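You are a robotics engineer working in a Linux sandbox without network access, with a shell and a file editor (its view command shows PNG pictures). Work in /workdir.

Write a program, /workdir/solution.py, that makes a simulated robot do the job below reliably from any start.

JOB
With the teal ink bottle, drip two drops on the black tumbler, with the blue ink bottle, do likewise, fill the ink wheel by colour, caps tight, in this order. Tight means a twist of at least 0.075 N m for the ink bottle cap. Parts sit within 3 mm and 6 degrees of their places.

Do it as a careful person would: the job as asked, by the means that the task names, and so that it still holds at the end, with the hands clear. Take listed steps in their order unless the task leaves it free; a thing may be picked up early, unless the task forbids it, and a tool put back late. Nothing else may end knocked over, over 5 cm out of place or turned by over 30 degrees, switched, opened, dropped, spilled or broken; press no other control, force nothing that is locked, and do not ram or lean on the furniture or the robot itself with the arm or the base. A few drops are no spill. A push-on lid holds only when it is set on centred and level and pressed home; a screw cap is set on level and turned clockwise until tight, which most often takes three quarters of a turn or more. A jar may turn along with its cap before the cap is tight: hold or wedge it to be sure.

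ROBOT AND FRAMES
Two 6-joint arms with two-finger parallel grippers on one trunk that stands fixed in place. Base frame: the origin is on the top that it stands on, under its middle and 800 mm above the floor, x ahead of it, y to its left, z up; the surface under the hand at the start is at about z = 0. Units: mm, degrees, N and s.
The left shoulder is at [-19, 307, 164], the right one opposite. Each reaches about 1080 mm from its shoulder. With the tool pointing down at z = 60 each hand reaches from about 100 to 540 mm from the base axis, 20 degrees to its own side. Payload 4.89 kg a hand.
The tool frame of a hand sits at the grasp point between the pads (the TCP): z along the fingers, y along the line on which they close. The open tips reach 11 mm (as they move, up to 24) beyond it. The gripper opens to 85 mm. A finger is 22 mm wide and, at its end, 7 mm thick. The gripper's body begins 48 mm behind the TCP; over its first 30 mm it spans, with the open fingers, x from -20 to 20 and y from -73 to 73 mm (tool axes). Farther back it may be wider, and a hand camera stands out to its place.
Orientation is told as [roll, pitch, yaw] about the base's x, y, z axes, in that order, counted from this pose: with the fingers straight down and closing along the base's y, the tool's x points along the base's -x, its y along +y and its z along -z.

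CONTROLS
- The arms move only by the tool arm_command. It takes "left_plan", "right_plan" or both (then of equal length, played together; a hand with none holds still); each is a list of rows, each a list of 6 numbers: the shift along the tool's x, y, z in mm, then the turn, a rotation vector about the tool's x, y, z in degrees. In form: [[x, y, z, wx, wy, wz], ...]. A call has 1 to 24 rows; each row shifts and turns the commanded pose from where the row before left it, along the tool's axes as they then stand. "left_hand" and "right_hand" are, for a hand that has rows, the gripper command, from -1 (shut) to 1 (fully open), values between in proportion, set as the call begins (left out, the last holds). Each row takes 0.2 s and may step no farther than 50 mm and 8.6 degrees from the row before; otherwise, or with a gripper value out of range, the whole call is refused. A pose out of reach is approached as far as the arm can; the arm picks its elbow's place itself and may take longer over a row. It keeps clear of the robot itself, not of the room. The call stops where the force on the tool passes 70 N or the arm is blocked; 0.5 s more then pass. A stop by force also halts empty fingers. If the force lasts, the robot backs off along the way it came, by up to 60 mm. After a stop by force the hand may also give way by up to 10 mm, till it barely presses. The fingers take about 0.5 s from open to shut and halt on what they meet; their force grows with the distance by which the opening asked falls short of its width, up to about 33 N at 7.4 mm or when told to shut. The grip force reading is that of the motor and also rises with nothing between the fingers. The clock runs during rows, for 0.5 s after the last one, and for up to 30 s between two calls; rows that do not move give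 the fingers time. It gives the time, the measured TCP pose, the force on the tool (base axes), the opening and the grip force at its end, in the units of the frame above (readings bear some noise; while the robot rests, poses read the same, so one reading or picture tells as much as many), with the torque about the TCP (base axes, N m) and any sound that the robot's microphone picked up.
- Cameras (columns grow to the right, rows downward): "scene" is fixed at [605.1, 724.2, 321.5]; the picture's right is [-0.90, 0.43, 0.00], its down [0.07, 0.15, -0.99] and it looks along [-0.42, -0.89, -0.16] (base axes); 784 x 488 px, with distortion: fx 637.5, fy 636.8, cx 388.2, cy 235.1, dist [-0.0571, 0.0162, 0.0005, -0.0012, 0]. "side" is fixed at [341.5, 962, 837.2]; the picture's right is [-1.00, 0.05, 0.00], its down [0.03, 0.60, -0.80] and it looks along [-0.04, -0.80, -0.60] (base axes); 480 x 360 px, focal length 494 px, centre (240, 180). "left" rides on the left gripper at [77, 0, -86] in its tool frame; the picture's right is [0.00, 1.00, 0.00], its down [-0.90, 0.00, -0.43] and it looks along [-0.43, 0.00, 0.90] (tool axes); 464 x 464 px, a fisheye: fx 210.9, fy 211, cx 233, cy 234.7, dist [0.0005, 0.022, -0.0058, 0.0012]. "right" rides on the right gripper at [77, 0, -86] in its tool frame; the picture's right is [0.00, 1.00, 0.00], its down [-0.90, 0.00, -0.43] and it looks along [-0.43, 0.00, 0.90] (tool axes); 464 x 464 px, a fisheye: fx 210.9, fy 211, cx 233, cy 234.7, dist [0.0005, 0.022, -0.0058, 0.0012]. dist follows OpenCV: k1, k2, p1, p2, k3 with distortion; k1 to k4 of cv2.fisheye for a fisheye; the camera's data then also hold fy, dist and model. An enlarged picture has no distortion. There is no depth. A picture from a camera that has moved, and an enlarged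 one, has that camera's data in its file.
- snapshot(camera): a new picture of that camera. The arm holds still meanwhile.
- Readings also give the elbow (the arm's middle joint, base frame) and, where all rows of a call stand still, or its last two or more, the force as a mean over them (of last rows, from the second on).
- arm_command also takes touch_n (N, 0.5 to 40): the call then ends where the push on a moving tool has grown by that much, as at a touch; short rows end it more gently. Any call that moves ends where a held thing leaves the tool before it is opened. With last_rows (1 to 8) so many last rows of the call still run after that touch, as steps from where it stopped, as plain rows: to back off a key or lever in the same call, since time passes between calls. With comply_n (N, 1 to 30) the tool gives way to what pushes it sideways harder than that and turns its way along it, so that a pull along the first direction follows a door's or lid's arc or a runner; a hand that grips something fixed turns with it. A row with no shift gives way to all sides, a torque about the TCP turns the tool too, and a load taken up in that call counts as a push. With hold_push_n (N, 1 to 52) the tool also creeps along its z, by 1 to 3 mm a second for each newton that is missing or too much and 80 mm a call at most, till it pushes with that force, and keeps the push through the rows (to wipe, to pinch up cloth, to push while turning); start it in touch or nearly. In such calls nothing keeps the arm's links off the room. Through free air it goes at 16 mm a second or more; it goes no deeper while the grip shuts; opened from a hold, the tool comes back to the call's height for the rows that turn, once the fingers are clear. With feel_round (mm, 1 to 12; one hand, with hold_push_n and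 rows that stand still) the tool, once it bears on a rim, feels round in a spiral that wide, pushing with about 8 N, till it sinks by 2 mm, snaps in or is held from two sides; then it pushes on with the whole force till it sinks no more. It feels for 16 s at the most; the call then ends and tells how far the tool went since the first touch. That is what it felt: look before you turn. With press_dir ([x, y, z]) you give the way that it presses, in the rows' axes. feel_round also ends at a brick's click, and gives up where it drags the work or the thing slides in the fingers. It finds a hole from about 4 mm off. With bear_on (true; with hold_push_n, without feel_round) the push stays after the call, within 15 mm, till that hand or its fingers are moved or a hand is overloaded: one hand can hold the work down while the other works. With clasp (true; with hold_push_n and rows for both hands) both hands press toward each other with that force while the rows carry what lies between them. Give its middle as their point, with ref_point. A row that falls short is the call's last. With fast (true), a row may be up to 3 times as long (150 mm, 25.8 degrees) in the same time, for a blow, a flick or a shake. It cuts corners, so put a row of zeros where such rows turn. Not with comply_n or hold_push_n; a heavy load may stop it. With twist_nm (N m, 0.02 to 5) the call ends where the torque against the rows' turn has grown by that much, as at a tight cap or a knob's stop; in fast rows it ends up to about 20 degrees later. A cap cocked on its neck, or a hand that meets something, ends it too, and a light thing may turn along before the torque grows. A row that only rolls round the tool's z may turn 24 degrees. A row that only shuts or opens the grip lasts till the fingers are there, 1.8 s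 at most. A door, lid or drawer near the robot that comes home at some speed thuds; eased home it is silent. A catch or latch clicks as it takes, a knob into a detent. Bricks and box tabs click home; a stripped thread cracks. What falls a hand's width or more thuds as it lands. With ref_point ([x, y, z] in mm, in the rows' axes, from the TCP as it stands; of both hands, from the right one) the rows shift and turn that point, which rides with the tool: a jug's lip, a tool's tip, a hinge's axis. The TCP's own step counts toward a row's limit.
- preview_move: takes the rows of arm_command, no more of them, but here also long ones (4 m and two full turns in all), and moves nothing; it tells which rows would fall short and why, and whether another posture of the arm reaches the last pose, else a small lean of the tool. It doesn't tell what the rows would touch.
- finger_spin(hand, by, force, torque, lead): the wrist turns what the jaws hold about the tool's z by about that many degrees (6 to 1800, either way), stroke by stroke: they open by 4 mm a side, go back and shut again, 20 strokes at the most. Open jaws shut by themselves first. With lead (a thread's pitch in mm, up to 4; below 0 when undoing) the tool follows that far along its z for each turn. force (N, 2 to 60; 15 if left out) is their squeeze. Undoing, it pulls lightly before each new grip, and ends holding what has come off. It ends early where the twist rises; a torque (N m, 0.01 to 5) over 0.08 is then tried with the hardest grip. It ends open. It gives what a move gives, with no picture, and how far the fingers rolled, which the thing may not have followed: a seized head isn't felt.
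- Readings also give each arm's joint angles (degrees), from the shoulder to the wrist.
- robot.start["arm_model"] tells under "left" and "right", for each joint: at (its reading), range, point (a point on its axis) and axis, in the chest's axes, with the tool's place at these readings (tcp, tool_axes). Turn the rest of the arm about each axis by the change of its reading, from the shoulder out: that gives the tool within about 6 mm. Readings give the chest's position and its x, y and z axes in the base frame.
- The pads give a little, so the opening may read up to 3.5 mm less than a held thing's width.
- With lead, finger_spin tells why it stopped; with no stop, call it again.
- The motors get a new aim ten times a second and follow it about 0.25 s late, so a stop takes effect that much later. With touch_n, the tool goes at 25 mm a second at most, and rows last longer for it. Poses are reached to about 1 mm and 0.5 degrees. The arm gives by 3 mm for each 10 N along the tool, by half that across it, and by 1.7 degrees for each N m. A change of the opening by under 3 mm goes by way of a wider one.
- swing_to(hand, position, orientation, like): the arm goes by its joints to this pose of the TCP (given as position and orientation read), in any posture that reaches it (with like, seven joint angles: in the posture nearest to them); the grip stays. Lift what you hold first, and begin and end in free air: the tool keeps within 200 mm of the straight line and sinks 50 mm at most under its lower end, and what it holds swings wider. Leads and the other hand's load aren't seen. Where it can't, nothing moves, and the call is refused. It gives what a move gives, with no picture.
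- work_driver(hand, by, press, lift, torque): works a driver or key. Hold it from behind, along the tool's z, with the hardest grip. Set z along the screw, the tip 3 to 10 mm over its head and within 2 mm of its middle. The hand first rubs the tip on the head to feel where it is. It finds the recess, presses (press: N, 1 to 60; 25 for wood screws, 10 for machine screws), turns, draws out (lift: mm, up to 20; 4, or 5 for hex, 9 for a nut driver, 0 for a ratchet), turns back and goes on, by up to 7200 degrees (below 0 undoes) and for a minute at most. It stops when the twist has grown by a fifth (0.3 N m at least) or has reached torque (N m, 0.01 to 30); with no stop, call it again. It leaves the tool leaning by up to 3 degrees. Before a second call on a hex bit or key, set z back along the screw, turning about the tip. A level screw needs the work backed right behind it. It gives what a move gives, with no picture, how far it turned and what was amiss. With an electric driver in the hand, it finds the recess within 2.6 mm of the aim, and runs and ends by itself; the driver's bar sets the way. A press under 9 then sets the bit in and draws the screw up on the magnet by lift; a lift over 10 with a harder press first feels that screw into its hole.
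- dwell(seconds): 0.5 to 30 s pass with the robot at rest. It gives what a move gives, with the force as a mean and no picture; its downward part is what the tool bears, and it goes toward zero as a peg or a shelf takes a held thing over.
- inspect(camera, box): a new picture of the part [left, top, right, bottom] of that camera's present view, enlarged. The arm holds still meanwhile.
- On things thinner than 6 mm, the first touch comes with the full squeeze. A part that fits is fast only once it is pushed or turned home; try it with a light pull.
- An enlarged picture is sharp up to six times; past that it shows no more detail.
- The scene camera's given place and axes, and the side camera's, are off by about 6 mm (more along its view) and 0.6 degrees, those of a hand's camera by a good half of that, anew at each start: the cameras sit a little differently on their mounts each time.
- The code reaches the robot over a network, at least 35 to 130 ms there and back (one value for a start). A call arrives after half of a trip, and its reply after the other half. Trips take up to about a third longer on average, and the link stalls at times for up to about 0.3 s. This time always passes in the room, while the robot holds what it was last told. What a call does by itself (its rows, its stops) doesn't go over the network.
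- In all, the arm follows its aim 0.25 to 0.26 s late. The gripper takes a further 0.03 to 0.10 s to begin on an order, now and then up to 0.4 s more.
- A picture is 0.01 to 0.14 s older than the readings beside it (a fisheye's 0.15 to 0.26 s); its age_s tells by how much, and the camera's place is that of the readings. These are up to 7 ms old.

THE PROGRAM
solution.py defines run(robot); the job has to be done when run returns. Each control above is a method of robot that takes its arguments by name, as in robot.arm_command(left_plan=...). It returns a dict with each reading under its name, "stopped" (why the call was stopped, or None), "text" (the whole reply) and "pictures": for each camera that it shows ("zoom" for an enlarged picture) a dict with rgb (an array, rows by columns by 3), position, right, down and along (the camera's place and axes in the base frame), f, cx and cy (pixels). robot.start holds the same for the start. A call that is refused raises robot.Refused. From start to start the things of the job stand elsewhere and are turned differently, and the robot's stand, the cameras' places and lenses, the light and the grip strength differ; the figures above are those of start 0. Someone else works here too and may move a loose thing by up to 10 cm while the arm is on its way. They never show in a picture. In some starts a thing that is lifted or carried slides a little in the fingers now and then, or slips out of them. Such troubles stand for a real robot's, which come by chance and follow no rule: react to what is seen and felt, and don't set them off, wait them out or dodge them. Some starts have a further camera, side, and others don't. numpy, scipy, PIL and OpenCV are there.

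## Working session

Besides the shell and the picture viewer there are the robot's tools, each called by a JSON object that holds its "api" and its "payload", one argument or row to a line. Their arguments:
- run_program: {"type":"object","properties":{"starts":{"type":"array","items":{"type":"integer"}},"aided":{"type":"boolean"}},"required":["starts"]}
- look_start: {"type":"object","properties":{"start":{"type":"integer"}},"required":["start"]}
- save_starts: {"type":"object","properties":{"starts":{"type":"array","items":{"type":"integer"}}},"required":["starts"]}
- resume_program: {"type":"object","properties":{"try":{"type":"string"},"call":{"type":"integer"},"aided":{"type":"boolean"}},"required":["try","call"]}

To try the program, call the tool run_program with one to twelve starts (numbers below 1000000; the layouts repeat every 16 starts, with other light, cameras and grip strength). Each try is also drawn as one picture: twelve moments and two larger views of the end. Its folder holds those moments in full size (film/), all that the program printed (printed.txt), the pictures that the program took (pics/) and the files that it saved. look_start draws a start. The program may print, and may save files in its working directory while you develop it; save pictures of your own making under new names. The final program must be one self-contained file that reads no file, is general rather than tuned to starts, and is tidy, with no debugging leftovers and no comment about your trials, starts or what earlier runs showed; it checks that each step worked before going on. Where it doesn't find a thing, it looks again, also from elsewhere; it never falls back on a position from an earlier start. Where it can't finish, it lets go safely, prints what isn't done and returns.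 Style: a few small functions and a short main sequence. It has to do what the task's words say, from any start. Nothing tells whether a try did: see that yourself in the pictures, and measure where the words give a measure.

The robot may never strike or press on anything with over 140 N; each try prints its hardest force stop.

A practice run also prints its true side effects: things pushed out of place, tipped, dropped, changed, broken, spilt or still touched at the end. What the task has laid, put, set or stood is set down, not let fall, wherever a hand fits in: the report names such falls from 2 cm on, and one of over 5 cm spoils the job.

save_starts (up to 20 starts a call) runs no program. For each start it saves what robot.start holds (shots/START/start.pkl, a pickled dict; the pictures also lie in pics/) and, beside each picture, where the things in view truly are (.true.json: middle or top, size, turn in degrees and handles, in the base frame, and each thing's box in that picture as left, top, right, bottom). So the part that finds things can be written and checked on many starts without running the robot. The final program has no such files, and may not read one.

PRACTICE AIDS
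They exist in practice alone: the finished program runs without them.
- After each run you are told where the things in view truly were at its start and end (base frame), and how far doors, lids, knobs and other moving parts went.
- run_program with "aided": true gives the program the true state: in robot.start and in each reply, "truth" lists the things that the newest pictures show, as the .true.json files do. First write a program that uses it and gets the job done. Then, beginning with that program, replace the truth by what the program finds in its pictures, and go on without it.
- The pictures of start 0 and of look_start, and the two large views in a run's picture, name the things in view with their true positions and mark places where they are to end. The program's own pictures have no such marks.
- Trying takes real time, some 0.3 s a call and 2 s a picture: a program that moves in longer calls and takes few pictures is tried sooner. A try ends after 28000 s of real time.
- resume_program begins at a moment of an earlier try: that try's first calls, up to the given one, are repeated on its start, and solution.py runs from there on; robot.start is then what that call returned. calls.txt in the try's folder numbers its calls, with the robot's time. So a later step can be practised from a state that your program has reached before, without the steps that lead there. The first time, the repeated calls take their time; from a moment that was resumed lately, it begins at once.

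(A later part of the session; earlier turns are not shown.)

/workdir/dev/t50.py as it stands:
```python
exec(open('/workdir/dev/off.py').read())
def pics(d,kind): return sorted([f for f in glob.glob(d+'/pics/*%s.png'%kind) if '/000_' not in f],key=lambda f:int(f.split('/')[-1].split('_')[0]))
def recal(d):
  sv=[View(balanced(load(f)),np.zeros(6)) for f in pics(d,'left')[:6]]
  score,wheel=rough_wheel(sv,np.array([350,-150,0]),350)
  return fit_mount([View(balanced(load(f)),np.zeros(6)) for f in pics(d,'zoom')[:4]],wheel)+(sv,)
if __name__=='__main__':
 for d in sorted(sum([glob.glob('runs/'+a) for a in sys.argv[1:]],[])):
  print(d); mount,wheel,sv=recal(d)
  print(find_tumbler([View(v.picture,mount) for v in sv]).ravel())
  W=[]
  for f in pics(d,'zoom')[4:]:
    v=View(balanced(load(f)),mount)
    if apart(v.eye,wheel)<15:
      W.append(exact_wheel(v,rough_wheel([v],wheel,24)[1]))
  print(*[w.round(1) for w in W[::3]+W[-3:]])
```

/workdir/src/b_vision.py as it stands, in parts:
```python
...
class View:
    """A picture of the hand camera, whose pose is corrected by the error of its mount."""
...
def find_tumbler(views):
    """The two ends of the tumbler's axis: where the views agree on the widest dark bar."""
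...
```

{"api": "run_program", "payload": {
  "starts": [104,105,106,107,108,109,110,111,112,117,131,146]
}}

```text
start 104: the program ran to its end; ended at 681 s after 394 calls; force stops 0; side effects: none; picture: runs/054_start104/film.png
truly, at the start (base frame, mm): teal ink bottle middle [215.0, -184.0, 43.0], turned -45.0 degrees; black tumbler middle [350.0, 135.0, 96.0], turned 0.0 degrees; blue ink bottle middle [239.0, -271.0, 43.0], turned 30.0 degrees; red ink bottle middle [305.0, -148.0, 43.0], turned -68.0 degrees; orange ink bottle middle [277.0, -208.0, 43.0], turned -79.0 degrees; yellow ink bottle middle [380.0, -329.0, 43.0], turned -92.0 degrees; green ink bottle middle [282.0, -328.0, 43.0], turned 162.0 degrees; purple ink bottle middle [166.0, -299.0, 43.0], turned -100.0 degrees; pink ink bottle middle [204.0, -391.0, 43.0], turned -164.0 degrees; white ink bottle middle [185.0, -121.0, 43.0], turned -85.0 degrees; ink bottle cap middle [160.0, -182.0, 17.0], turned -64.0 degrees; ink bottle cap middle [162.0, -233.0, 17.0], turned -90.0 degrees; lid middle [535.0, -180.0, 83.0], turned -65.0 degrees; ink bottle cap middle [166.0, -299.0, 73.0], turned -100.0 degrees; ink bottle cap middle [282.0, -328.0, 73.0], turned 162.0 degrees; ink bottle cap middle [204.0, -391.0, 73.0], turned -164.0 degrees
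truly, at the end (base frame, mm): teal ink bottle middle [471.0, -221.0, 55.0], turned -148.0 degrees; black tumbler middle [350.0, 134.0, 96.0], turned -180.0 degrees; blue ink bottle middle [447.0, -251.0, 55.0], turned 52.0 degrees; red ink bottle middle [374.0, -165.0, 55.0], turned -31.0 degrees; orange ink bottle middle [407.0, -146.0, 55.0], turned -81.0 degrees; yellow ink bottle middle [446.0, -152.0, 55.0], turned -156.0 degrees; green ink bottle middle [471.0, -181.0, 55.0], turned 160.0 degrees; purple ink bottle middle [408.0, -258.0, 55.0], turned -151.0 degrees; pink ink bottle middle [374.0, -239.0, 55.0], turned -33.0 degrees; white ink bottle middle [361.0, -202.0, 55.0], turned -92.0 degrees; ink bottle cap middle [471.0, -221.0, 85.0], turned 76.0 degrees; ink bottle cap middle [447.0, -251.0, 85.0], turned 140.0 degrees; ink bottle cap middle [361.0, -202.0, 85.0], turned -92.0 degrees; ink bottle cap middle [374.0, -165.0, 85.0], turned -31.0 degrees; ink bottle cap middle [374.0, -239.0, 85.0], turned -33.0 degrees; ink bottle cap middle [407.0, -146.0, 85.0], turned -81.0 degrees
truly, parts that move: drive socket turns from 0 (shut) to 360 (open) degrees: 603.8 at the start, 603.8 to 3851.2 on the way, 3851.2 at the end; dial turns from 0 (shut) to 355 (open) degrees: 0 at the start, 0 to 0 on the way, 0 at the end; turner switch turns from -12 (shut) to 12 (open) degrees: 12 at the start, 12 to 12 on the way, 12 at the end
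Done.

start 105: the program ran to its end; ended at 623 s after 376 calls; force stops 0; side effects: none; picture: runs/054_start105/film.png
truly, at the start (base frame, mm): teal ink bottle middle [211.0, -204.0, 43.0], turned -61.0 degrees; black tumbler middle [350.0, 135.0, 96.0], turned 0.0 degrees; blue ink bottle middle [215.0, -275.0, 43.0], turned -69.0 degrees; red ink bottle middle [297.0, -177.0, 43.0], turned -90.0 degrees; orange ink bottle middle [276.0, -232.0, 43.0], turned -65.0 degrees; yellow ink bottle middle [277.0, -287.0, 43.0], turned -32.0 degrees; green ink bottle middle [361.0, -341.0, 43.0], turned -106.0 degrees; purple ink bottle middle [178.0, -327.0, 43.0], turned 2.0 degrees; pink ink bottle middle [244.0, -352.0, 43.0], turned 79.0 degrees; white ink bottle middle [240.0, -142.0, 43.0], turned -88.0 degrees; ink bottle cap middle [159.0, -187.0, 17.0], turned -80.0 degrees; ink bottle cap middle [166.0, -252.0, 17.0], turned -89.0 degrees; ink bottle cap middle [178.0, -327.0, 73.0], turned 2.0 degrees; ink bottle cap middle [244.0, -352.0, 73.0], turned 79.0 degrees; ink bottle cap middle [277.0, -287.0, 73.0], turned -32.0 degrees; ink bottle cap middle [276.0, -232.0, 73.0], turned -65.0 degrees
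truly, at the end (base frame, mm): teal ink bottle middle [471.0, -221.0, 55.0], turned -156.0 degrees; black tumbler middle [350.0, 134.0, 96.0], turned 0.0 degrees; blue ink bottle middle [445.0, -251.0, 55.0], turned -45.0 degrees; red ink bottle middle [374.0, -165.0, 55.0], turned -61.0 degrees; orange ink bottle middle [407.0, -146.0, 55.0], turned -67.0 degrees; yellow ink bottle middle [446.0, -152.0, 55.0], turned -52.0 degrees; green ink bottle middle [471.0, -182.0, 55.0], turned -56.0 degrees; purple ink bottle middle [407.0, -258.0, 55.0], turned -23.0 degrees; pink ink bottle middle [372.0, -238.0, 55.0], turned 89.0 degrees; white ink bottle middle [360.0, -201.0, 55.0], turned -90.0 degrees; ink bottle cap middle [471.0, -221.0, 85.0], turned 70.0 degrees; ink bottle cap middle [445.0, -251.0, 85.0], turned 140.0 degrees; ink bottle cap middle [360.0, -201.0, 85.0], turned -90.0 degrees; ink bottle cap middle [372.0, -238.0, 85.0], turned 89.0 degrees; ink bottle cap middle [374.0, -165.0, 85.0], turned -61.0 degrees; ink bottle cap middle [407.0, -258.0, 85.0], turned -23.0 degrees
truly, parts that move: drive socket turns from 0 (shut) to 360 (open) degrees: 330.7 at the start, 330.7 to 3561.1 on the way, 3561.1 at the end; dial turns from 0 (shut) to 355 (open) degrees: 0 at the start, 0 to 0 on the way, 0 at the end; turner switch turns from -12 (shut) to 12 (open) degrees: 12 at the start, 12 to 12 on the way, 12 at the end
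Done.

start 106: the program ran to its end; ended at 680 s after 432 calls; force stops 0; side effects: none; picture: runs/054_start106/film.png
truly, at the start (base frame, mm): teal ink bottle middle [211.0, -201.0, 43.0], turned -71.0 degrees; black tumbler middle [350.0, 135.0, 96.0], turned 0.0 degrees; blue ink bottle middle [227.0, -276.0, 43.0], turned -69.0 degrees; red ink bottle middle [279.0, -148.0, 43.0], turned -98.0 degrees; orange ink bottle middle [390.0, -333.0, 43.0], turned -44.0 degrees; yellow ink bottle middle [294.0, -239.0, 43.0], turned -122.0 degrees; green ink bottle middle [321.0, -343.0, 43.0], turned 80.0 degrees; purple ink bottle middle [157.0, -302.0, 43.0], turned -97.0 degrees; pink ink bottle middle [187.0, -413.0, 43.0], turned -103.0 degrees; white ink bottle middle [187.0, -132.0, 43.0], turned -86.0 degrees; ink bottle cap middle [162.0, -175.0, 17.0], turned -90.0 degrees; ink bottle cap middle [178.0, -253.0, 17.0], turned -88.0 degrees; ink bottle cap middle [294.0, -239.0, 73.0], turned -122.0 degrees; ink bottle cap middle [321.0, -343.0, 73.0], turned 80.0 degrees; ink bottle cap middle [157.0, -302.0, 73.0], turned -97.0 degrees; ink bottle cap middle [299.0, -397.0, 73.0], turned -106.0 degrees
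truly, at the end (base frame, mm): teal ink bottle middle [471.0, -221.0, 55.0], turned -167.0 degrees; black tumbler middle [350.0, 134.0, 96.0], turned -180.0 degrees; blue ink bottle middle [446.0, -251.0, 55.0], turned -44.0 degrees; red ink bottle middle [373.0, -165.0, 55.0], turned -69.0 degrees; orange ink bottle middle [408.0, -145.0, 55.0], turned -75.0 degrees; yellow ink bottle middle [446.0, -152.0, 55.0], turned -123.0 degrees; green ink bottle middle [471.0, -182.0, 55.0], turned 156.0 degrees; purple ink bottle middle [407.0, -258.0, 55.0], turned -138.0 degrees; pink ink bottle middle [374.0, -238.0, 55.0], turned 46.0 degrees; white ink bottle middle [360.0, -202.0, 55.0], turned -91.0 degrees; ink bottle cap middle [471.0, -221.0, 85.0], turned 39.0 degrees; ink bottle cap middle [446.0, -251.0, 85.0], turned 141.0 degrees; ink bottle cap middle [360.0, -202.0, 85.0], turned -91.0 degrees; ink bottle cap middle [374.0, -238.0, 85.0], turned 46.0 degrees; ink bottle cap middle [373.0, -165.0, 85.0], turned -69.0 degrees; ink bottle cap middle [407.0, -258.0, 85.0], turned -138.0 degrees
truly, parts that move: drive socket turns from 0 (shut) to 360 (open) degrees: 319.4 at the start, 319.4 to 3967.1 on the way, 3967.1 at the end; dial turns from 0 (shut) to 355 (open) degrees: 0 at the start, 0 to 0 on the way, 0 at the end; turner switch turns from -12 (shut) to 12 (open) degrees: 12 at the start, 12 to 12 on the way, 12 at the end
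Done.

start 107: the program ran to its end; ended at 636 s after 400 calls; force stops 0; side effects: none; picture: runs/054_start107/film.png
truly, at the start (base frame, mm): teal ink bottle middle [226.0, -210.0, 43.0], turned -168.0 degrees; black tumbler middle [350.0, 135.0, 96.0], turned 0.0 degrees; blue ink bottle middle [246.0, -271.0, 43.0], turned -169.0 degrees; red ink bottle middle [307.0, -132.0, 43.0], turned -96.0 degrees; orange ink bottle middle [283.0, -209.0, 43.0], turned -87.0 degrees; yellow ink bottle middle [365.0, -324.0, 43.0], turned -105.0 degrees; green ink bottle middle [299.0, -329.0, 43.0], turned -173.0 degrees; purple ink bottle middle [251.0, -320.0, 43.0], turned 98.0 degrees; pink ink bottle middle [165.0, -308.0, 43.0], turned -105.0 degrees; white ink bottle middle [186.0, -119.0, 43.0], turned -52.0 degrees; ink bottle cap middle [159.0, -188.0, 17.0], turned -89.0 degrees; ink bottle cap middle [162.0, -233.0, 17.0], turned -90.0 degrees; lid middle [535.0, -180.0, 83.0], turned -65.0 degrees; dial middle [550.0, -120.0, 48.0], turned to 0.0 degrees (shut 0.0, open 355.0); ring light button middle [706.0, 46.0, 52.0], slid to -0.0 (shut 0.0, open 3.0); ink bottle cap middle [251.0, -320.0, 73.0], turned 98.0 degrees
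truly, at the end (base frame, mm): teal ink bottle middle [471.0, -221.0, 55.0], turned 99.0 degrees; black tumbler middle [350.0, 134.0, 96.0], turned 180.0 degrees; blue ink bottle middle [446.0, -251.0, 55.0], turned -129.0 degrees; red ink bottle middle [374.0, -164.0, 55.0], turned -65.0 degrees; orange ink bottle middle [408.0, -145.0, 55.0], turned -91.0 degrees; yellow ink bottle middle [447.0, -151.0, 55.0], turned -97.0 degrees; green ink bottle middle [472.0, -182.0, 55.0], turned 170.0 degrees; purple ink bottle middle [408.0, -257.0, 55.0], turned 134.0 degrees; pink ink bottle middle [374.0, -238.0, 55.0], turned -99.0 degrees; white ink bottle middle [361.0, -201.0, 55.0], turned -47.0 degrees; ink bottle cap middle [471.0, -221.0, 85.0], turned 54.0 degrees; ink bottle cap middle [446.0, -251.0, 85.0], turned 141.0 degrees; ink bottle cap middle [361.0, -201.0, 85.0], turned -47.0 degrees; ink bottle cap middle [374.0, -238.0, 85.0], turned -99.0 degrees; ink bottle cap middle [374.0, -164.0, 85.0], turned -65.0 degrees; ink bottle cap middle [408.0, -257.0, 85.0], turned 134.0 degrees
truly, parts that move: dial turns from 0 (shut) to 355 (open) degrees: 0 at the start, 0 to 0 on the way, 0 at the end; ring light button slides from 0 (shut) to 3 (open) mm: -0 at the start, -0 to -0 on the way, -0 at the end; drive socket turns from 0 (shut) to 360 (open) degrees: 2364.2 at the start, 2364.2 to 3818.2 on the way, 3818.2 at the end; turner switch turns from -12 (shut) to 12 (open) degrees: 12 at the start, 12 to 12 on the way, 12 at the end
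Not done: just 2 drops of teal ink

start 108: the program ran to its end; ended at 691 s after 421 calls; force stops 0; side effects: none; picture: runs/054_start108/film.png
truly, at the start (base frame, mm): teal ink bottle middle [215.0, -200.0, 43.0], turned -72.0 degrees; black tumbler middle [350.0, 135.0, 96.0], turned 0.0 degrees; blue ink bottle middle [206.0, -254.0, 43.0], turned -70.0 degrees; red ink bottle middle [297.0, -142.0, 43.0], turned -142.0 degrees; orange ink bottle middle [274.0, -198.0, 43.0], turned -85.0 degrees; yellow ink bottle middle [345.0, -324.0, 43.0], turned -14.0 degrees; green ink bottle middle [290.0, -264.0, 43.0], turned -96.0 degrees; purple ink bottle middle [207.0, -316.0, 43.0], turned -89.0 degrees; pink ink bottle middle [238.0, -409.0, 13.0], turned -93.0 degrees; white ink bottle middle [232.0, -142.0, 43.0], turned -84.0 degrees; ink bottle cap middle [167.0, -173.0, 17.0], turned -91.0 degrees; ink bottle cap middle [157.0, -229.0, 17.0], turned -90.0 degrees; heat gun switch middle [368.0, -563.0, 49.0], slid to 0.0 (shut 0.0, open 16.0); alcohol spray bottle trigger middle [649.0, -550.0, 180.0], turned to -0.0 degrees (shut 0.0, open 20.0); pink foam arm middle [675.0, -435.0, 175.0], turned -90.0 degrees; white tumbler middle [675.0, -439.0, 285.0], turned -90.0 degrees
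truly, at the end (base frame, mm): teal ink bottle middle [471.0, -221.0, 55.0], turned -168.0 degrees; black tumbler middle [350.0, 134.0, 96.0], turned 0.0 degrees; blue ink bottle middle [446.0, -250.0, 55.0], turned -45.0 degrees; red ink bottle middle [374.0, -164.0, 55.0], turned -152.0 degrees; orange ink bottle middle [408.0, -145.0, 55.0], turned -90.0 degrees; yellow ink bottle middle [446.0, -152.0, 55.0], turned -91.0 degrees; green ink bottle middle [471.0, -182.0, 55.0], turned -90.0 degrees; purple ink bottle middle [407.0, -257.0, 55.0], turned -116.0 degrees; pink ink bottle middle [374.0, -238.0, 55.0], turned 8.0 degrees; white ink bottle middle [359.0, -201.0, 55.0], turned -52.0 degrees; ink bottle cap middle [471.0, -221.0, 85.0], turned 39.0 degrees; ink bottle cap middle [446.0, -250.0, 85.0], turned 136.0 degrees; ink bottle cap middle [359.0, -201.0, 85.0], turned -52.0 degrees; ink bottle cap middle [374.0, -238.0, 85.0], turned 8.0 degrees; ink bottle cap middle [374.0, -164.0, 85.0], turned -152.0 degrees; ink bottle cap middle [407.0, -257.0, 85.0], turned -116.0 degrees
truly, parts that move: heat gun switch slides from 0 (shut) to 16 (open) mm: 0 at the start, 0 to 0 on the way, 0 at the end; alcohol spray bottle trigger turns from 0 (shut) to 20 (open) degrees: -0 at the start, -0 to -0 on the way, -0 at the end; drive socket turns from 0 (shut) to 360 (open) degrees: 380.5 at the start, 380.5 to 3767 on the way, 3767 at the end; turner switch turns from -12 (shut) to 12 (open) degrees: 12 at the start, 12 to 12 on the way, 12 at the end
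Done.

start 109: the program ran to its end; ended at 870 s after 588 calls; force stops 0; side effects: none; picture: runs/054_start109/film.png
truly, at the start (base frame, mm): teal ink bottle middle [208.0, -203.0, 43.0], turned -69.0 degrees; black tumbler middle [350.0, 135.0, 96.0], turned 0.0 degrees; blue ink bottle middle [245.0, -273.0, 43.0], turned 71.0 degrees; red ink bottle middle [285.0, -165.0, 43.0], turned 113.0 degrees; orange ink bottle middle [264.0, -219.0, 43.0], turned -79.0 degrees; yellow ink bottle middle [294.0, -274.0, 43.0], turned -92.0 degrees; green ink bottle middle [422.0, -329.0, 43.0], turned 163.0 degrees; purple ink bottle middle [217.0, -331.0, 43.0], turned -67.0 degrees; pink ink bottle middle [176.0, -394.0, 43.0], turned 95.0 degrees; white ink bottle middle [194.0, -87.0, 43.0], turned -57.0 degrees; ink bottle cap middle [158.0, -179.0, 17.0], turned -87.0 degrees; ink bottle cap middle [162.0, -233.0, 17.0], turned -90.0 degrees; alcohol spray bottle trigger middle [649.0, -550.0, 180.0], turned to -0.0 degrees (shut 0.0, open 20.0); white tumbler middle [675.0, -439.0, 285.0], turned -90.0 degrees; pink foam arm middle [675.0, -435.0, 175.0], turned -90.0 degrees; lid middle [535.0, -180.0, 83.0], turned -65.0 degrees
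truly, at the end (base frame, mm): teal ink bottle middle [471.0, -221.0, 55.0], turned -153.0 degrees; black tumbler middle [350.0, 134.0, 96.0], turned -180.0 degrees; blue ink bottle middle [446.0, -251.0, 55.0], turned 112.0 degrees; red ink bottle middle [374.0, -165.0, 55.0], turned 149.0 degrees; orange ink bottle middle [408.0, -145.0, 55.0], turned -92.0 degrees; yellow ink bottle middle [446.0, -152.0, 55.0], turned -107.0 degrees; green ink bottle middle [471.0, -182.0, 55.0], turned 89.0 degrees; purple ink bottle middle [407.0, -257.0, 55.0], turned -31.0 degrees; pink ink bottle middle [374.0, -238.0, 55.0], turned -136.0 degrees; white ink bottle middle [361.0, -201.0, 55.0], turned -57.0 degrees; ink bottle cap middle [446.0, -251.0, 85.0], turned 140.0 degrees; ink bottle cap middle [471.0, -221.0, 85.0], turned 42.0 degrees; ink bottle cap middle [361.0, -201.0, 85.0], turned -57.0 degrees; ink bottle cap middle [374.0, -238.0, 85.0], turned -136.0 degrees; ink bottle cap middle [374.0, -165.0, 85.0], turned 149.0 degrees; ink bottle cap middle [407.0, -257.0, 85.0], turned -31.0 degrees
truly, parts that move: alcohol spray bottle trigger turns from 0 (shut) to 20 (open) degrees: -0 at the start, -0 to -0 on the way, -0 at the end; drive socket turns from 0 (shut) to 360 (open) degrees: 368.6 at the start, 368.6 to 9276.1 on the way, 9276.1 at the end; dial turns from 0 (shut) to 355 (open) degrees: 0 at the start, 0 to 0 on the way, 0 at the end; turner switch turns from -12 (shut) to 12 (open) degrees: 12 at the start, 12 to 12 on the way, 12 at the end
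Trouble: something is in the way of the fingers
Trouble: a thing is out of reach
Trouble: a thing is out of reach
Done.

start 110: the program ran to its end; ended at 648 s after 394 calls; force stops 0; side effects: none; picture: runs/054_start110/film.png
truly, at the start (base frame, mm): teal ink bottle middle [216.0, -198.0, 43.0], turned -72.0 degrees; black tumbler middle [350.0, 135.0, 96.0], turned 0.0 degrees; blue ink bottle middle [213.0, -272.0, 43.0], turned -67.0 degrees; red ink bottle middle [290.0, -178.0, 43.0], turned -104.0 degrees; orange ink bottle middle [384.0, -341.0, 43.0], turned -95.0 degrees; yellow ink bottle middle [293.0, -271.0, 43.0], turned -122.0 degrees; green ink bottle middle [272.0, -333.0, 43.0], turned 30.0 degrees; purple ink bottle middle [216.0, -327.0, 43.0], turned 5.0 degrees; pink ink bottle middle [221.0, -404.0, 43.0], turned 8.0 degrees; white ink bottle middle [215.0, -146.0, 43.0], turned -102.0 degrees; ink bottle cap middle [167.0, -171.0, 17.0], turned -91.0 degrees; ink bottle cap middle [163.0, -250.0, 17.0], turned -86.0 degrees; heat gun switch middle [368.0, -563.0, 49.0], slid to 0.0 (shut 0.0, open 16.0); alcohol spray bottle trigger middle [649.0, -550.0, 180.0], turned to -0.0 degrees (shut 0.0, open 20.0); heat gun middle [396.0, -520.0, 28.0], turned 60.0 degrees; ink bottle cap middle [299.0, -397.0, 73.0], turned -106.0 degrees
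truly, at the end (base frame, mm): teal ink bottle middle [471.0, -221.0, 55.0], turned -168.0 degrees; black tumbler middle [350.0, 134.0, 96.0], turned 0.0 degrees; blue ink bottle middle [446.0, -251.0, 55.0], turned -40.0 degrees; red ink bottle middle [374.0, -164.0, 55.0], turned -74.0 degrees; orange ink bottle middle [408.0, -145.0, 55.0], turned -39.0 degrees; yellow ink bottle middle [446.0, -152.0, 55.0], turned -122.0 degrees; green ink bottle middle [471.0, -182.0, 55.0], turned 2.0 degrees; purple ink bottle middle [408.0, -257.0, 55.0], turned 10.0 degrees; pink ink bottle middle [374.0, -238.0, 55.0], turned 12.0 degrees; white ink bottle middle [361.0, -201.0, 55.0], turned -96.0 degrees; ink bottle cap middle [446.0, -251.0, 85.0], turned 140.0 degrees; ink bottle cap middle [471.0, -221.0, 85.0], turned 53.0 degrees; ink bottle cap middle [361.0, -201.0, 85.0], turned -96.0 degrees; ink bottle cap middle [374.0, -164.0, 85.0], turned -74.0 degrees; ink bottle cap middle [374.0, -238.0, 85.0], turned 12.0 degrees; ink bottle cap middle [408.0, -145.0, 85.0], turned -39.0 degrees
truly, parts that move: heat gun switch slides from 0 (shut) to 16 (open) mm: 0 at the start, 0 to 0 on the way, 0 at the end; alcohol spray bottle trigger turns from 0 (shut) to 20 (open) degrees: -0 at the start, -0 to -0 on the way, -0 at the end; drive socket turns from 0 (shut) to 360 (open) degrees: 398.8 at the start, 398.8 to 4029.8 on the way, 4029.8 at the end; dial turns from 0 (shut) to 355 (open) degrees: 0 at the start, 0 to 0 on the way, 0 at the end; turner switch turns from -12 (shut) to 12 (open) degrees: 12 at the start, 12 to 12 on the way, 12 at the end
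Done.

start 111: the program ran to its end; ended at 620 s after 383 calls; force stops 0; side effects: none; picture: runs/054_start111/film.png
truly, at the start (base frame, mm): teal ink bottle middle [220.0, -217.0, 43.0], turned 179.0 degrees; black tumbler middle [350.0, 135.0, 96.0], turned 0.0 degrees; blue ink bottle middle [174.0, -297.0, 43.0], turned -103.0 degrees; red ink bottle middle [300.0, -164.0, 43.0], turned -71.0 degrees; orange ink bottle middle [293.0, -225.0, 43.0], turned -48.0 degrees; yellow ink bottle middle [348.0, -321.0, 43.0], turned -98.0 degrees; green ink bottle middle [297.0, -340.0, 43.0], turned -109.0 degrees; purple ink bottle middle [246.0, -305.0, 43.0], turned 79.0 degrees; pink ink bottle middle [221.0, -362.0, 43.0], turned 148.0 degrees; white ink bottle middle [207.0, -160.0, 43.0], turned -71.0 degrees; ink bottle cap middle [162.0, -175.0, 17.0], turned -90.0 degrees; ink bottle cap middle [150.0, -234.0, 17.0], turned -84.0 degrees; ink bottle cap middle [299.0, -397.0, 73.0], turned -106.0 degrees; ink bottle cap middle [297.0, -340.0, 73.0], turned -109.0 degrees; ink bottle cap middle [348.0, -321.0, 73.0], turned -98.0 degrees; ink bottle cap middle [221.0, -362.0, 73.0], turned 148.0 degrees
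truly, at the end (base frame, mm): teal ink bottle middle [471.0, -220.0, 55.0], turned 83.0 degrees; black tumbler middle [350.0, 134.0, 96.0], turned 0.0 degrees; blue ink bottle middle [446.0, -250.0, 55.0], turned -78.0 degrees; red ink bottle middle [374.0, -164.0, 55.0], turned -37.0 degrees; orange ink bottle middle [408.0, -144.0, 55.0], turned -42.0 degrees; yellow ink bottle middle [446.0, -151.0, 55.0], turned -114.0 degrees; green ink bottle middle [471.0, -181.0, 55.0], turned -174.0 degrees; purple ink bottle middle [408.0, -257.0, 55.0], turned 83.0 degrees; pink ink bottle middle [374.0, -238.0, 55.0], turned 147.0 degrees; white ink bottle middle [360.0, -201.0, 55.0], turned -73.0 degrees; ink bottle cap middle [471.0, -220.0, 85.0], turned 49.0 degrees; ink bottle cap middle [446.0, -250.0, 85.0], turned 171.0 degrees; ink bottle cap middle [360.0, -201.0, 85.0], turned -73.0 degrees; ink bottle cap middle [374.0, -238.0, 85.0], turned 147.0 degrees; ink bottle cap middle [374.0, -164.0, 85.0], turned -37.0 degrees; ink bottle cap middle [408.0, -257.0, 85.0], turned 83.0 degrees
truly, parts that move: drive socket turns from 0 (shut) to 360 (open) degrees: 338.8 at the start, 338.8 to 3558.2 on the way, 3558.2 at the end; turner switch turns from -12 (shut) to 12 (open) degrees: 12 at the start, 12 to 12 on the way, 12 at the end
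Done.

start 112: the program ran to its end; ended at 602 s after 356 calls; force stops 0; side effects: none; picture: runs/054_start112/film.png
truly, at the start (base frame, mm): teal ink bottle middle [211.0, -151.0, 43.0], turned -71.0 degrees; black tumbler middle [350.0, 185.0, 96.0], turned 0.0 degrees; blue ink bottle middle [211.0, -208.0, 43.0], turned -70.0 degrees; red ink bottle middle [246.0, -96.0, 43.0], turned -132.0 degrees; orange ink bottle middle [275.0, -162.0, 43.0], turned -58.0 degrees; yellow ink bottle middle [385.0, -276.0, 43.0], turned -60.0 degrees; green ink bottle middle [269.0, -225.0, 43.0], turned -76.0 degrees; purple ink bottle middle [206.0, -267.0, 43.0], turned -97.0 degrees; pink ink bottle middle [209.0, -364.0, 43.0], turned -131.0 degrees; white ink bottle middle [179.0, -63.0, 43.0], turned -83.0 degrees; ink bottle cap middle [162.0, -125.0, 17.0], turned -90.0 degrees; ink bottle cap middle [162.0, -183.0, 17.0], turned -90.0 degrees; alcohol spray bottle trigger middle [649.0, -500.0, 180.0], turned to -0.0 degrees (shut 0.0, open 20.0); white tumbler middle [675.0, -389.0, 285.0], turned -90.0 degrees; pink foam arm middle [675.0, -385.0, 175.0], turned -90.0 degrees; ink bottle cap middle [246.0, -96.0, 73.0], turned -132.0 degrees
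truly, at the end (base frame, mm): teal ink bottle middle [472.0, -171.0, 55.0], turned -166.0 degrees; black tumbler middle [350.0, 184.0, 96.0], turned 0.0 degrees; blue ink bottle middle [448.0, -201.0, 55.0], turned -44.0 degrees; red ink bottle middle [375.0, -116.0, 55.0], turned -97.0 degrees; orange ink bottle middle [409.0, -95.0, 55.0], turned -56.0 degrees; yellow ink bottle middle [447.0, -102.0, 55.0], turned -132.0 degrees; green ink bottle middle [472.0, -132.0, 55.0], turned -62.0 degrees; purple ink bottle middle [409.0, -207.0, 55.0], turned -90.0 degrees; pink ink bottle middle [375.0, -188.0, 55.0], turned -85.0 degrees; white ink bottle middle [362.0, -152.0, 55.0], turned -92.0 degrees; ink bottle cap middle [472.0, -171.0, 85.0], turned 59.0 degrees; ink bottle cap middle [448.0, -201.0, 85.0], turned 140.0 degrees; ink bottle cap middle [362.0, -152.0, 85.0], turned -92.0 degrees; ink bottle cap middle [375.0, -188.0, 85.0], turned -85.0 degrees; ink bottle cap middle [375.0, -116.0, 85.0], turned -97.0 degrees; ink bottle cap middle [409.0, -207.0, 85.0], turned -90.0 degrees
truly, parts that move: alcohol spray bottle trigger turns from 0 (shut) to 20 (open) degrees: -0 at the start, -0 to -0 on the way, -0 at the end; dial turns from 0 (shut) to 355 (open) degrees: 0 at the start, 0 to 0 on the way, 0 at the end; drive socket turns from 0 (shut) to 360 (open) degrees: 2244.4 at the start, 2244.4 to 3457.9 on the way, 3457.9 at the end
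Done.

start 117: the program ran to its end; ended at 623 s after 378 calls; force stops 0; side effects: none; picture: runs/054_start117/film.png
truly, at the start (base frame, mm): teal ink bottle middle [224.0, -153.0, 43.0], turned -77.0 degrees; black tumbler middle [350.0, 185.0, 96.0], turned 0.0 degrees; blue ink bottle middle [217.0, -203.0, 43.0], turned -77.0 degrees; red ink bottle middle [243.0, -95.0, 43.0], turned -123.0 degrees; orange ink bottle middle [343.0, -280.0, 43.0], turned -33.0 degrees; yellow ink bottle middle [300.0, -185.0, 43.0], turned -94.0 degrees; green ink bottle middle [261.0, -278.0, 43.0], turned 132.0 degrees; purple ink bottle middle [184.0, -272.0, 43.0], turned -109.0 degrees; pink ink bottle middle [205.0, -361.0, 43.0], turned -116.0 degrees; white ink bottle middle [185.0, -60.0, 43.0], turned -57.0 degrees; ink bottle cap middle [178.0, -122.0, 17.0], turned -96.0 degrees; ink bottle cap middle [172.0, -173.0, 17.0], turned -96.0 degrees; lid middle [535.0, -130.0, 83.0], turned -65.0 degrees; ink bottle cap middle [205.0, -361.0, 73.0], turned -116.0 degrees; ink bottle cap middle [299.0, -347.0, 73.0], turned -106.0 degrees; dial middle [550.0, -70.0, 48.0], turned to 0.0 degrees (shut 0.0, open 355.0)
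truly, at the end (base frame, mm): teal ink bottle middle [471.0, -171.0, 55.0], turned -177.0 degrees; black tumbler middle [350.0, 184.0, 96.0], turned 0.0 degrees; blue ink bottle middle [445.0, -201.0, 55.0], turned -45.0 degrees; red ink bottle middle [374.0, -114.0, 55.0], turned -92.0 degrees; orange ink bottle middle [407.0, -95.0, 55.0], turned 24.0 degrees; yellow ink bottle middle [446.0, -102.0, 55.0], turned -92.0 degrees; green ink bottle middle [471.0, -132.0, 55.0], turned 82.0 degrees; purple ink bottle middle [408.0, -207.0, 55.0], turned -104.0 degrees; pink ink bottle middle [374.0, -188.0, 55.0], turned -64.0 degrees; white ink bottle middle [360.0, -151.0, 55.0], turned -55.0 degrees; ink bottle cap middle [445.0, -201.0, 85.0], turned 143.0 degrees; ink bottle cap middle [471.0, -171.0, 85.0], turned 55.0 degrees; ink bottle cap middle [360.0, -151.0, 85.0], turned -55.0 degrees; ink bottle cap middle [374.0, -188.0, 85.0], turned -64.0 degrees; ink bottle cap middle [374.0, -114.0, 85.0], turned -92.0 degrees; ink bottle cap middle [408.0, -207.0, 85.0], turned -104.0 degrees
truly, parts that move: dial turns from 0 (shut) to 355 (open) degrees: 0 at the start, 0 to 0 on the way, 0 at the end; drive socket turns from 0 (shut) to 360 (open) degrees: 2313.1 at the start, 2313.1 to 3278.9 on the way, 3278.9 at the end
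Done.

start 131: the program ran to its end; ended at 678 s after 408 calls; force stops 0; side effects: none; picture: runs/054_start131/film.png
truly, at the start (base frame, mm): teal ink bottle middle [211.0, -201.0, 43.0], turned -71.0 degrees; black tumbler middle [350.0, 135.0, 96.0], turned 0.0 degrees; blue ink bottle middle [229.0, -267.0, 43.0], turned 103.0 degrees; red ink bottle middle [285.0, -148.0, 43.0], turned -112.0 degrees; orange ink bottle middle [380.0, -323.0, 43.0], turned -82.0 degrees; yellow ink bottle middle [302.0, -270.0, 43.0], turned -87.0 degrees; green ink bottle middle [256.0, -326.0, 43.0], turned -86.0 degrees; purple ink bottle middle [201.0, -318.0, 43.0], turned -85.0 degrees; pink ink bottle middle [186.0, -387.0, 43.0], turned -52.0 degrees; white ink bottle middle [183.0, -105.0, 43.0], turned -110.0 degrees; ink bottle cap middle [162.0, -175.0, 17.0], turned -90.0 degrees; ink bottle cap middle [162.0, -243.0, 17.0], turned -93.0 degrees; ink bottle cap middle [299.0, -397.0, 73.0], turned -106.0 degrees; ink bottle cap middle [380.0, -323.0, 73.0], turned -82.0 degrees; lid middle [535.0, -180.0, 83.0], turned -65.0 degrees; dial middle [550.0, -120.0, 48.0], turned to 0.0 degrees (shut 0.0, open 355.0)
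truly, at the end (base frame, mm): teal ink bottle middle [472.0, -220.0, 55.0], turned -167.0 degrees; black tumbler middle [350.0, 134.0, 96.0], turned -180.0 degrees; blue ink bottle middle [447.0, -251.0, 55.0], turned 135.0 degrees; red ink bottle middle [375.0, -165.0, 55.0], turned -91.0 degrees; orange ink bottle middle [408.0, -145.0, 55.0], turned -60.0 degrees; yellow ink bottle middle [446.0, -152.0, 55.0], turned -91.0 degrees; green ink bottle middle [472.0, -181.0, 55.0], turned -137.0 degrees; purple ink bottle middle [409.0, -257.0, 55.0], turned -91.0 degrees; pink ink bottle middle [375.0, -238.0, 55.0], turned 105.0 degrees; white ink bottle middle [361.0, -202.0, 55.0], turned -105.0 degrees; ink bottle cap middle [447.0, -251.0, 85.0], turned 140.0 degrees; ink bottle cap middle [472.0, -220.0, 85.0], turned 34.0 degrees; ink bottle cap middle [361.0, -202.0, 85.0], turned -105.0 degrees; ink bottle cap middle [375.0, -238.0, 85.0], turned 105.0 degrees; ink bottle cap middle [375.0, -165.0, 85.0], turned -91.0 degrees; ink bottle cap middle [409.0, -257.0, 85.0], turned -91.0 degrees
truly, parts that move: dial turns from 0 (shut) to 355 (open) degrees: 0 at the start, 0 to 0 on the way, 0 at the end; drive socket turns from 0 (shut) to 360 (open) degrees: 616.7 at the start, 616.7 to 3581.9 on the way, 3581.9 at the end; turner switch turns from -12 (shut) to 12 (open) degrees: 12 at the start, 12 to 12 on the way, 12 at the end
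Done.

start 146: the program ran to its end; ended at 640 s after 399 calls; force stops 0; side effects: none; picture: runs/054_start146/film.png
truly, at the start (base frame, mm): teal ink bottle middle [223.0, -201.0, 43.0], turned -82.0 degrees; black tumbler middle [350.0, 135.0, 96.0], turned 0.0 degrees; blue ink bottle middle [211.0, -258.0, 43.0], turned -70.0 degrees; red ink bottle middle [275.0, -173.0, 43.0], turned 78.0 degrees; orange ink bottle middle [363.0, -347.0, 43.0], turned -89.0 degrees; yellow ink bottle middle [297.0, -229.0, 43.0], turned -81.0 degrees; green ink bottle middle [283.0, -277.0, 43.0], turned -88.0 degrees; purple ink bottle middle [184.0, -313.0, 43.0], turned -62.0 degrees; pink ink bottle middle [234.0, -380.0, 43.0], turned 95.0 degrees; white ink bottle middle [187.0, -99.0, 43.0], turned -85.0 degrees; ink bottle cap middle [180.0, -166.0, 17.0], turned -101.0 degrees; ink bottle cap middle [162.0, -233.0, 17.0], turned -90.0 degrees; ink bottle cap middle [299.0, -397.0, 73.0], turned -106.0 degrees; ink bottle cap middle [234.0, -380.0, 73.0], turned 95.0 degrees; ink bottle cap middle [363.0, -347.0, 73.0], turned -89.0 degrees; ink bottle cap middle [283.0, -277.0, 73.0], turned -88.0 degrees
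truly, at the end (base frame, mm): teal ink bottle middle [471.0, -221.0, 55.0], turned -176.0 degrees; black tumbler middle [350.0, 134.0, 96.0], turned 3.0 degrees; blue ink bottle middle [446.0, -251.0, 55.0], turned -33.0 degrees; red ink bottle middle [374.0, -165.0, 55.0], turned 109.0 degrees; orange ink bottle middle [408.0, -145.0, 55.0], turned -116.0 degrees; yellow ink bottle middle [446.0, -152.0, 55.0], turned -91.0 degrees; green ink bottle middle [471.0, -182.0, 55.0], turned -174.0 degrees; purple ink bottle middle [408.0, -257.0, 55.0], turned -108.0 degrees; pink ink bottle middle [374.0, -238.0, 55.0], turned -157.0 degrees; white ink bottle middle [361.0, -201.0, 55.0], turned -89.0 degrees; ink bottle cap middle [471.0, -221.0, 85.0], turned 53.0 degrees; ink bottle cap middle [446.0, -251.0, 85.0], turned 128.0 degrees; ink bottle cap middle [361.0, -201.0, 85.0], turned -89.0 degrees; ink bottle cap middle [374.0, -238.0, 85.0], turned -157.0 degrees; ink bottle cap middle [374.0, -165.0, 85.0], turned 109.0 degrees; ink bottle cap middle [408.0, -257.0, 85.0], turned -108.0 degrees
truly, parts that move: drive socket turns from 0 (shut) to 360 (open) degrees: 348.4 at the start, 348.4 to 3882.2 on the way, 3882.2 at the end; turner switch turns from -12 (shut) to 12 (open) degrees: 12 at the start, 12 to 12 on the way, 12 at the end
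Done.
```

```bash
cd /workdir && python3 dev/t49.py '054_*'
```

```text
runs/054_start104 22 22 [3, 4, 3, 6]
runs/054_start105 21 21 [5, 4, 2, 4]
runs/054_start106 31 31 [8, 4, 8, 5]
runs/054_start107 27 27 [8, 4, 3, 6]
runs/054_start108 21 21 [2, 4, 5, 4]
runs/054_start109 58 58 [8, 9, 9, 8]
runs/054_start110 24 24 [5, 4, 6, 3]
runs/054_start111 19 19 [3, 4, 2, 4]
runs/054_start112 18 18 [3, 3, 3, 3]
runs/054_start117 20 20 [5, 4, 5]
runs/054_start131 20 20 [2, 5, 3, 4]
runs/054_start146 28 28 [8, 4, 6, 4]
```

View /workdir/view/a.png

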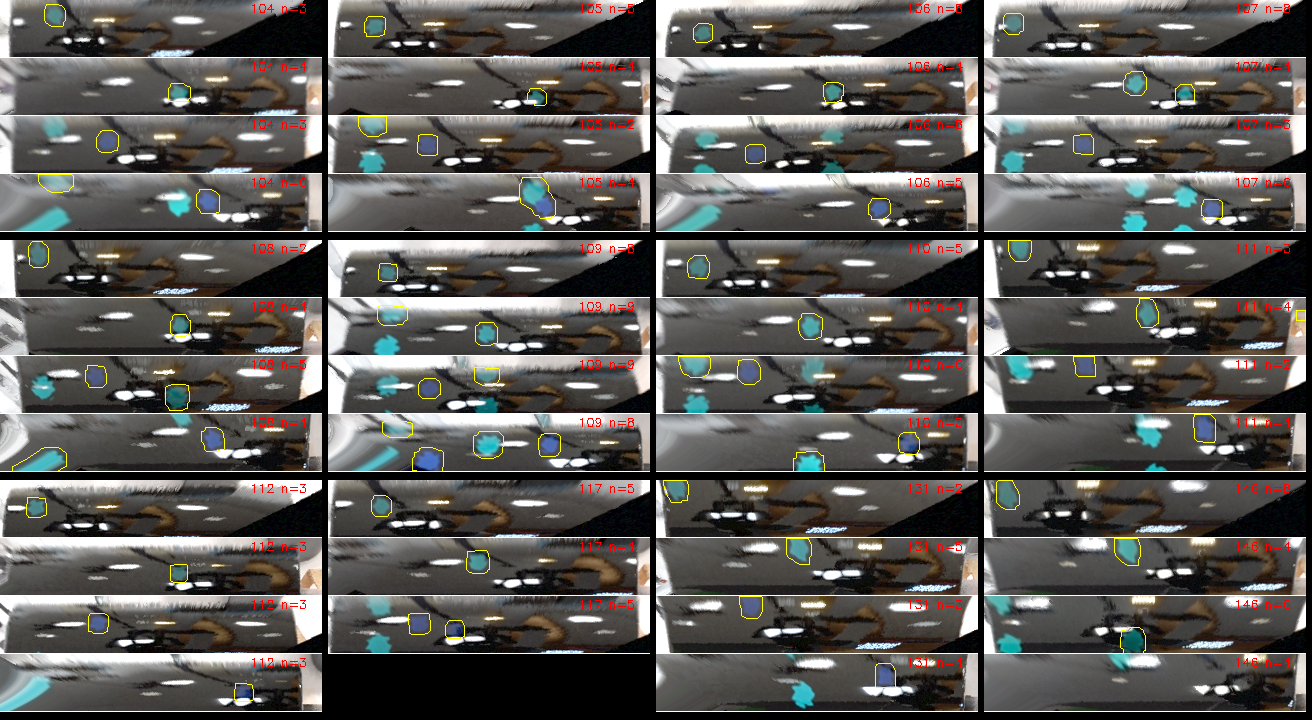

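View /workdir/runs/054_start109/film.png

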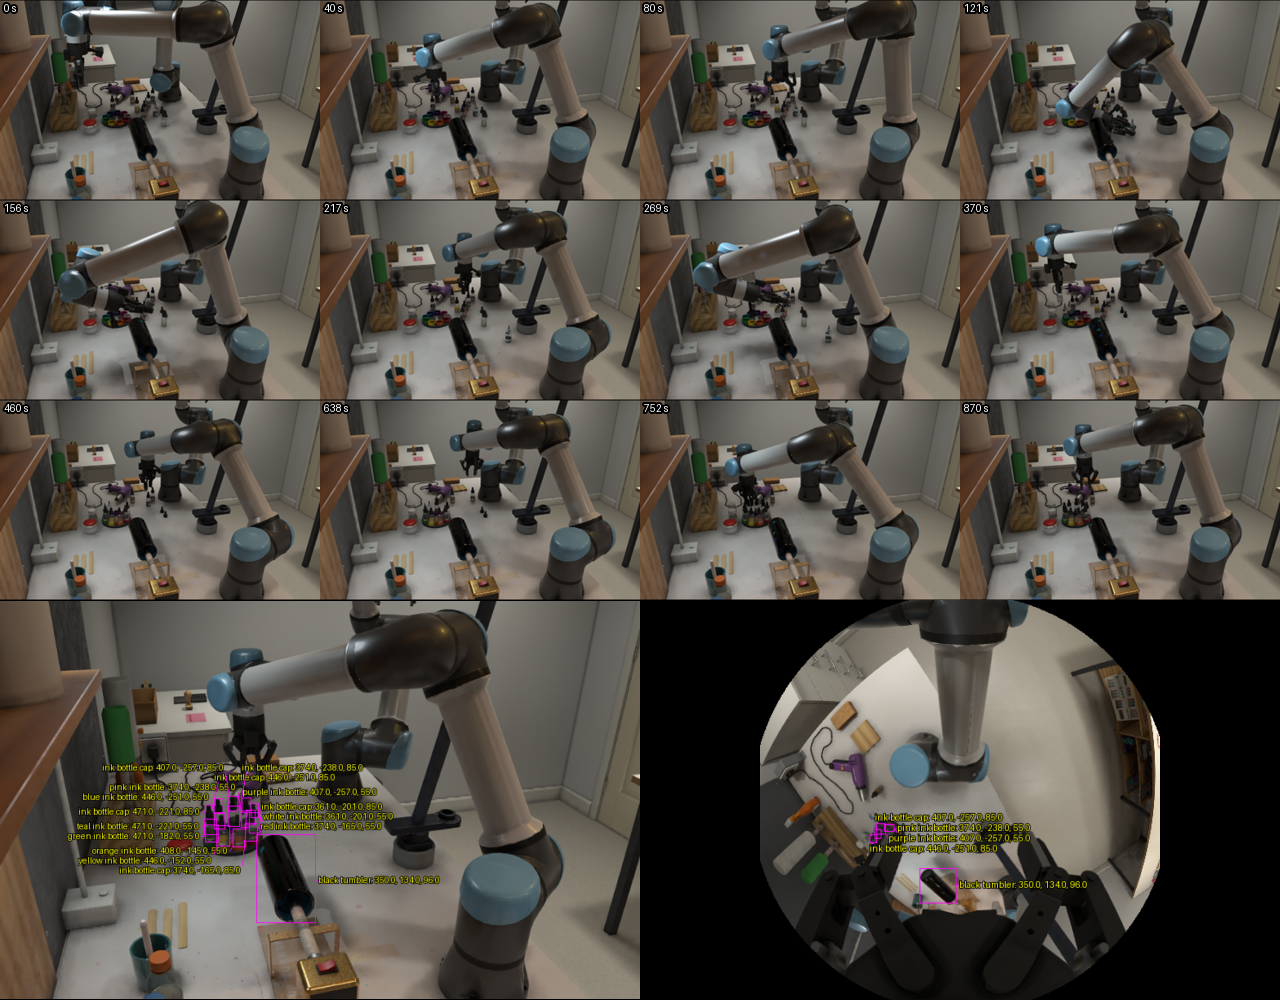

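```bash
cd /workdir && cat > dev/t53.py <<'EOF'
__name__='x'
exec(open('/workdir/dev/t50.py').read())
d='runs/054_start146'; mount,wheel,sv=recal(d); print(find_tumbler([View(v.picture,mount) for v in sv]).ravel())
f=pics(d,'left'); a=[cv2.imread(x) for x in (f[-5],f[-2],f[-1])]
d='runs/054_start131'; mount,wheel,sv=recal(d); print(find_tumbler([View(v.picture,mount) for v in sv]).ravel())
f=pics(d,'left'); b=[cv2.imread(x) for x in (f[7],f[12],f[-1])]
cv2.imwrite('view/a.png',np.uint8(255*(np.vstack([np.hstack(a),np.hstack(b)])/255)**0.7))
for s in (111,107): mount,wheel,sv=recal('runs/054_start%d'%s); print(find_tumbler([View(v.picture,mount) for v in sv]).ravel())
EOF
python3 dev/t53.py
```

```text
mount [   1.21   -2.94   -6.65    0.3     0.07    0.15  416.42 -200.49   20.01] 0.13 [np.float64(7.871673107147217), np.float64(8.475154638290405), np.float64(8.455807328224182), np.float64(7.624061584472656)]
[346.84  17.27  96.   352.83 255.    96.  ]
mount [   0.65   -0.99   -7.8     0.07    0.27   -0.07  416.47 -200.67   20.04] 0.17 [np.float64(7.201632022857666), np.float64(8.21702790260315), np.float64(8.216843605041504), np.float64(7.512335538864136)]
[345.12  16.47  96.   353.51 256.64  96.  ]
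mount [   0.82    1.06  -10.72    0.03    0.06   -0.03  415.92 -199.28   19.99] 0.12 [np.float64(5.711965441703796), np.float64(7.404924511909485), np.float64(6.466866612434387), np.float64(5.732588768005371)]
[345.15  18.38  96.   351.71 254.26  96.  ]
mount [   0.4    -0.21   -0.74   -0.23    0.16   -0.06  417.02 -200.27   19.99] 0.08 [np.float64(8.110395193099976), np.float64(8.670753717422485), np.float64(8.754241943359375), np.float64(8.221941232681274)]
[346.55  20.32  96.   351.13 255.62  96.  ]
```

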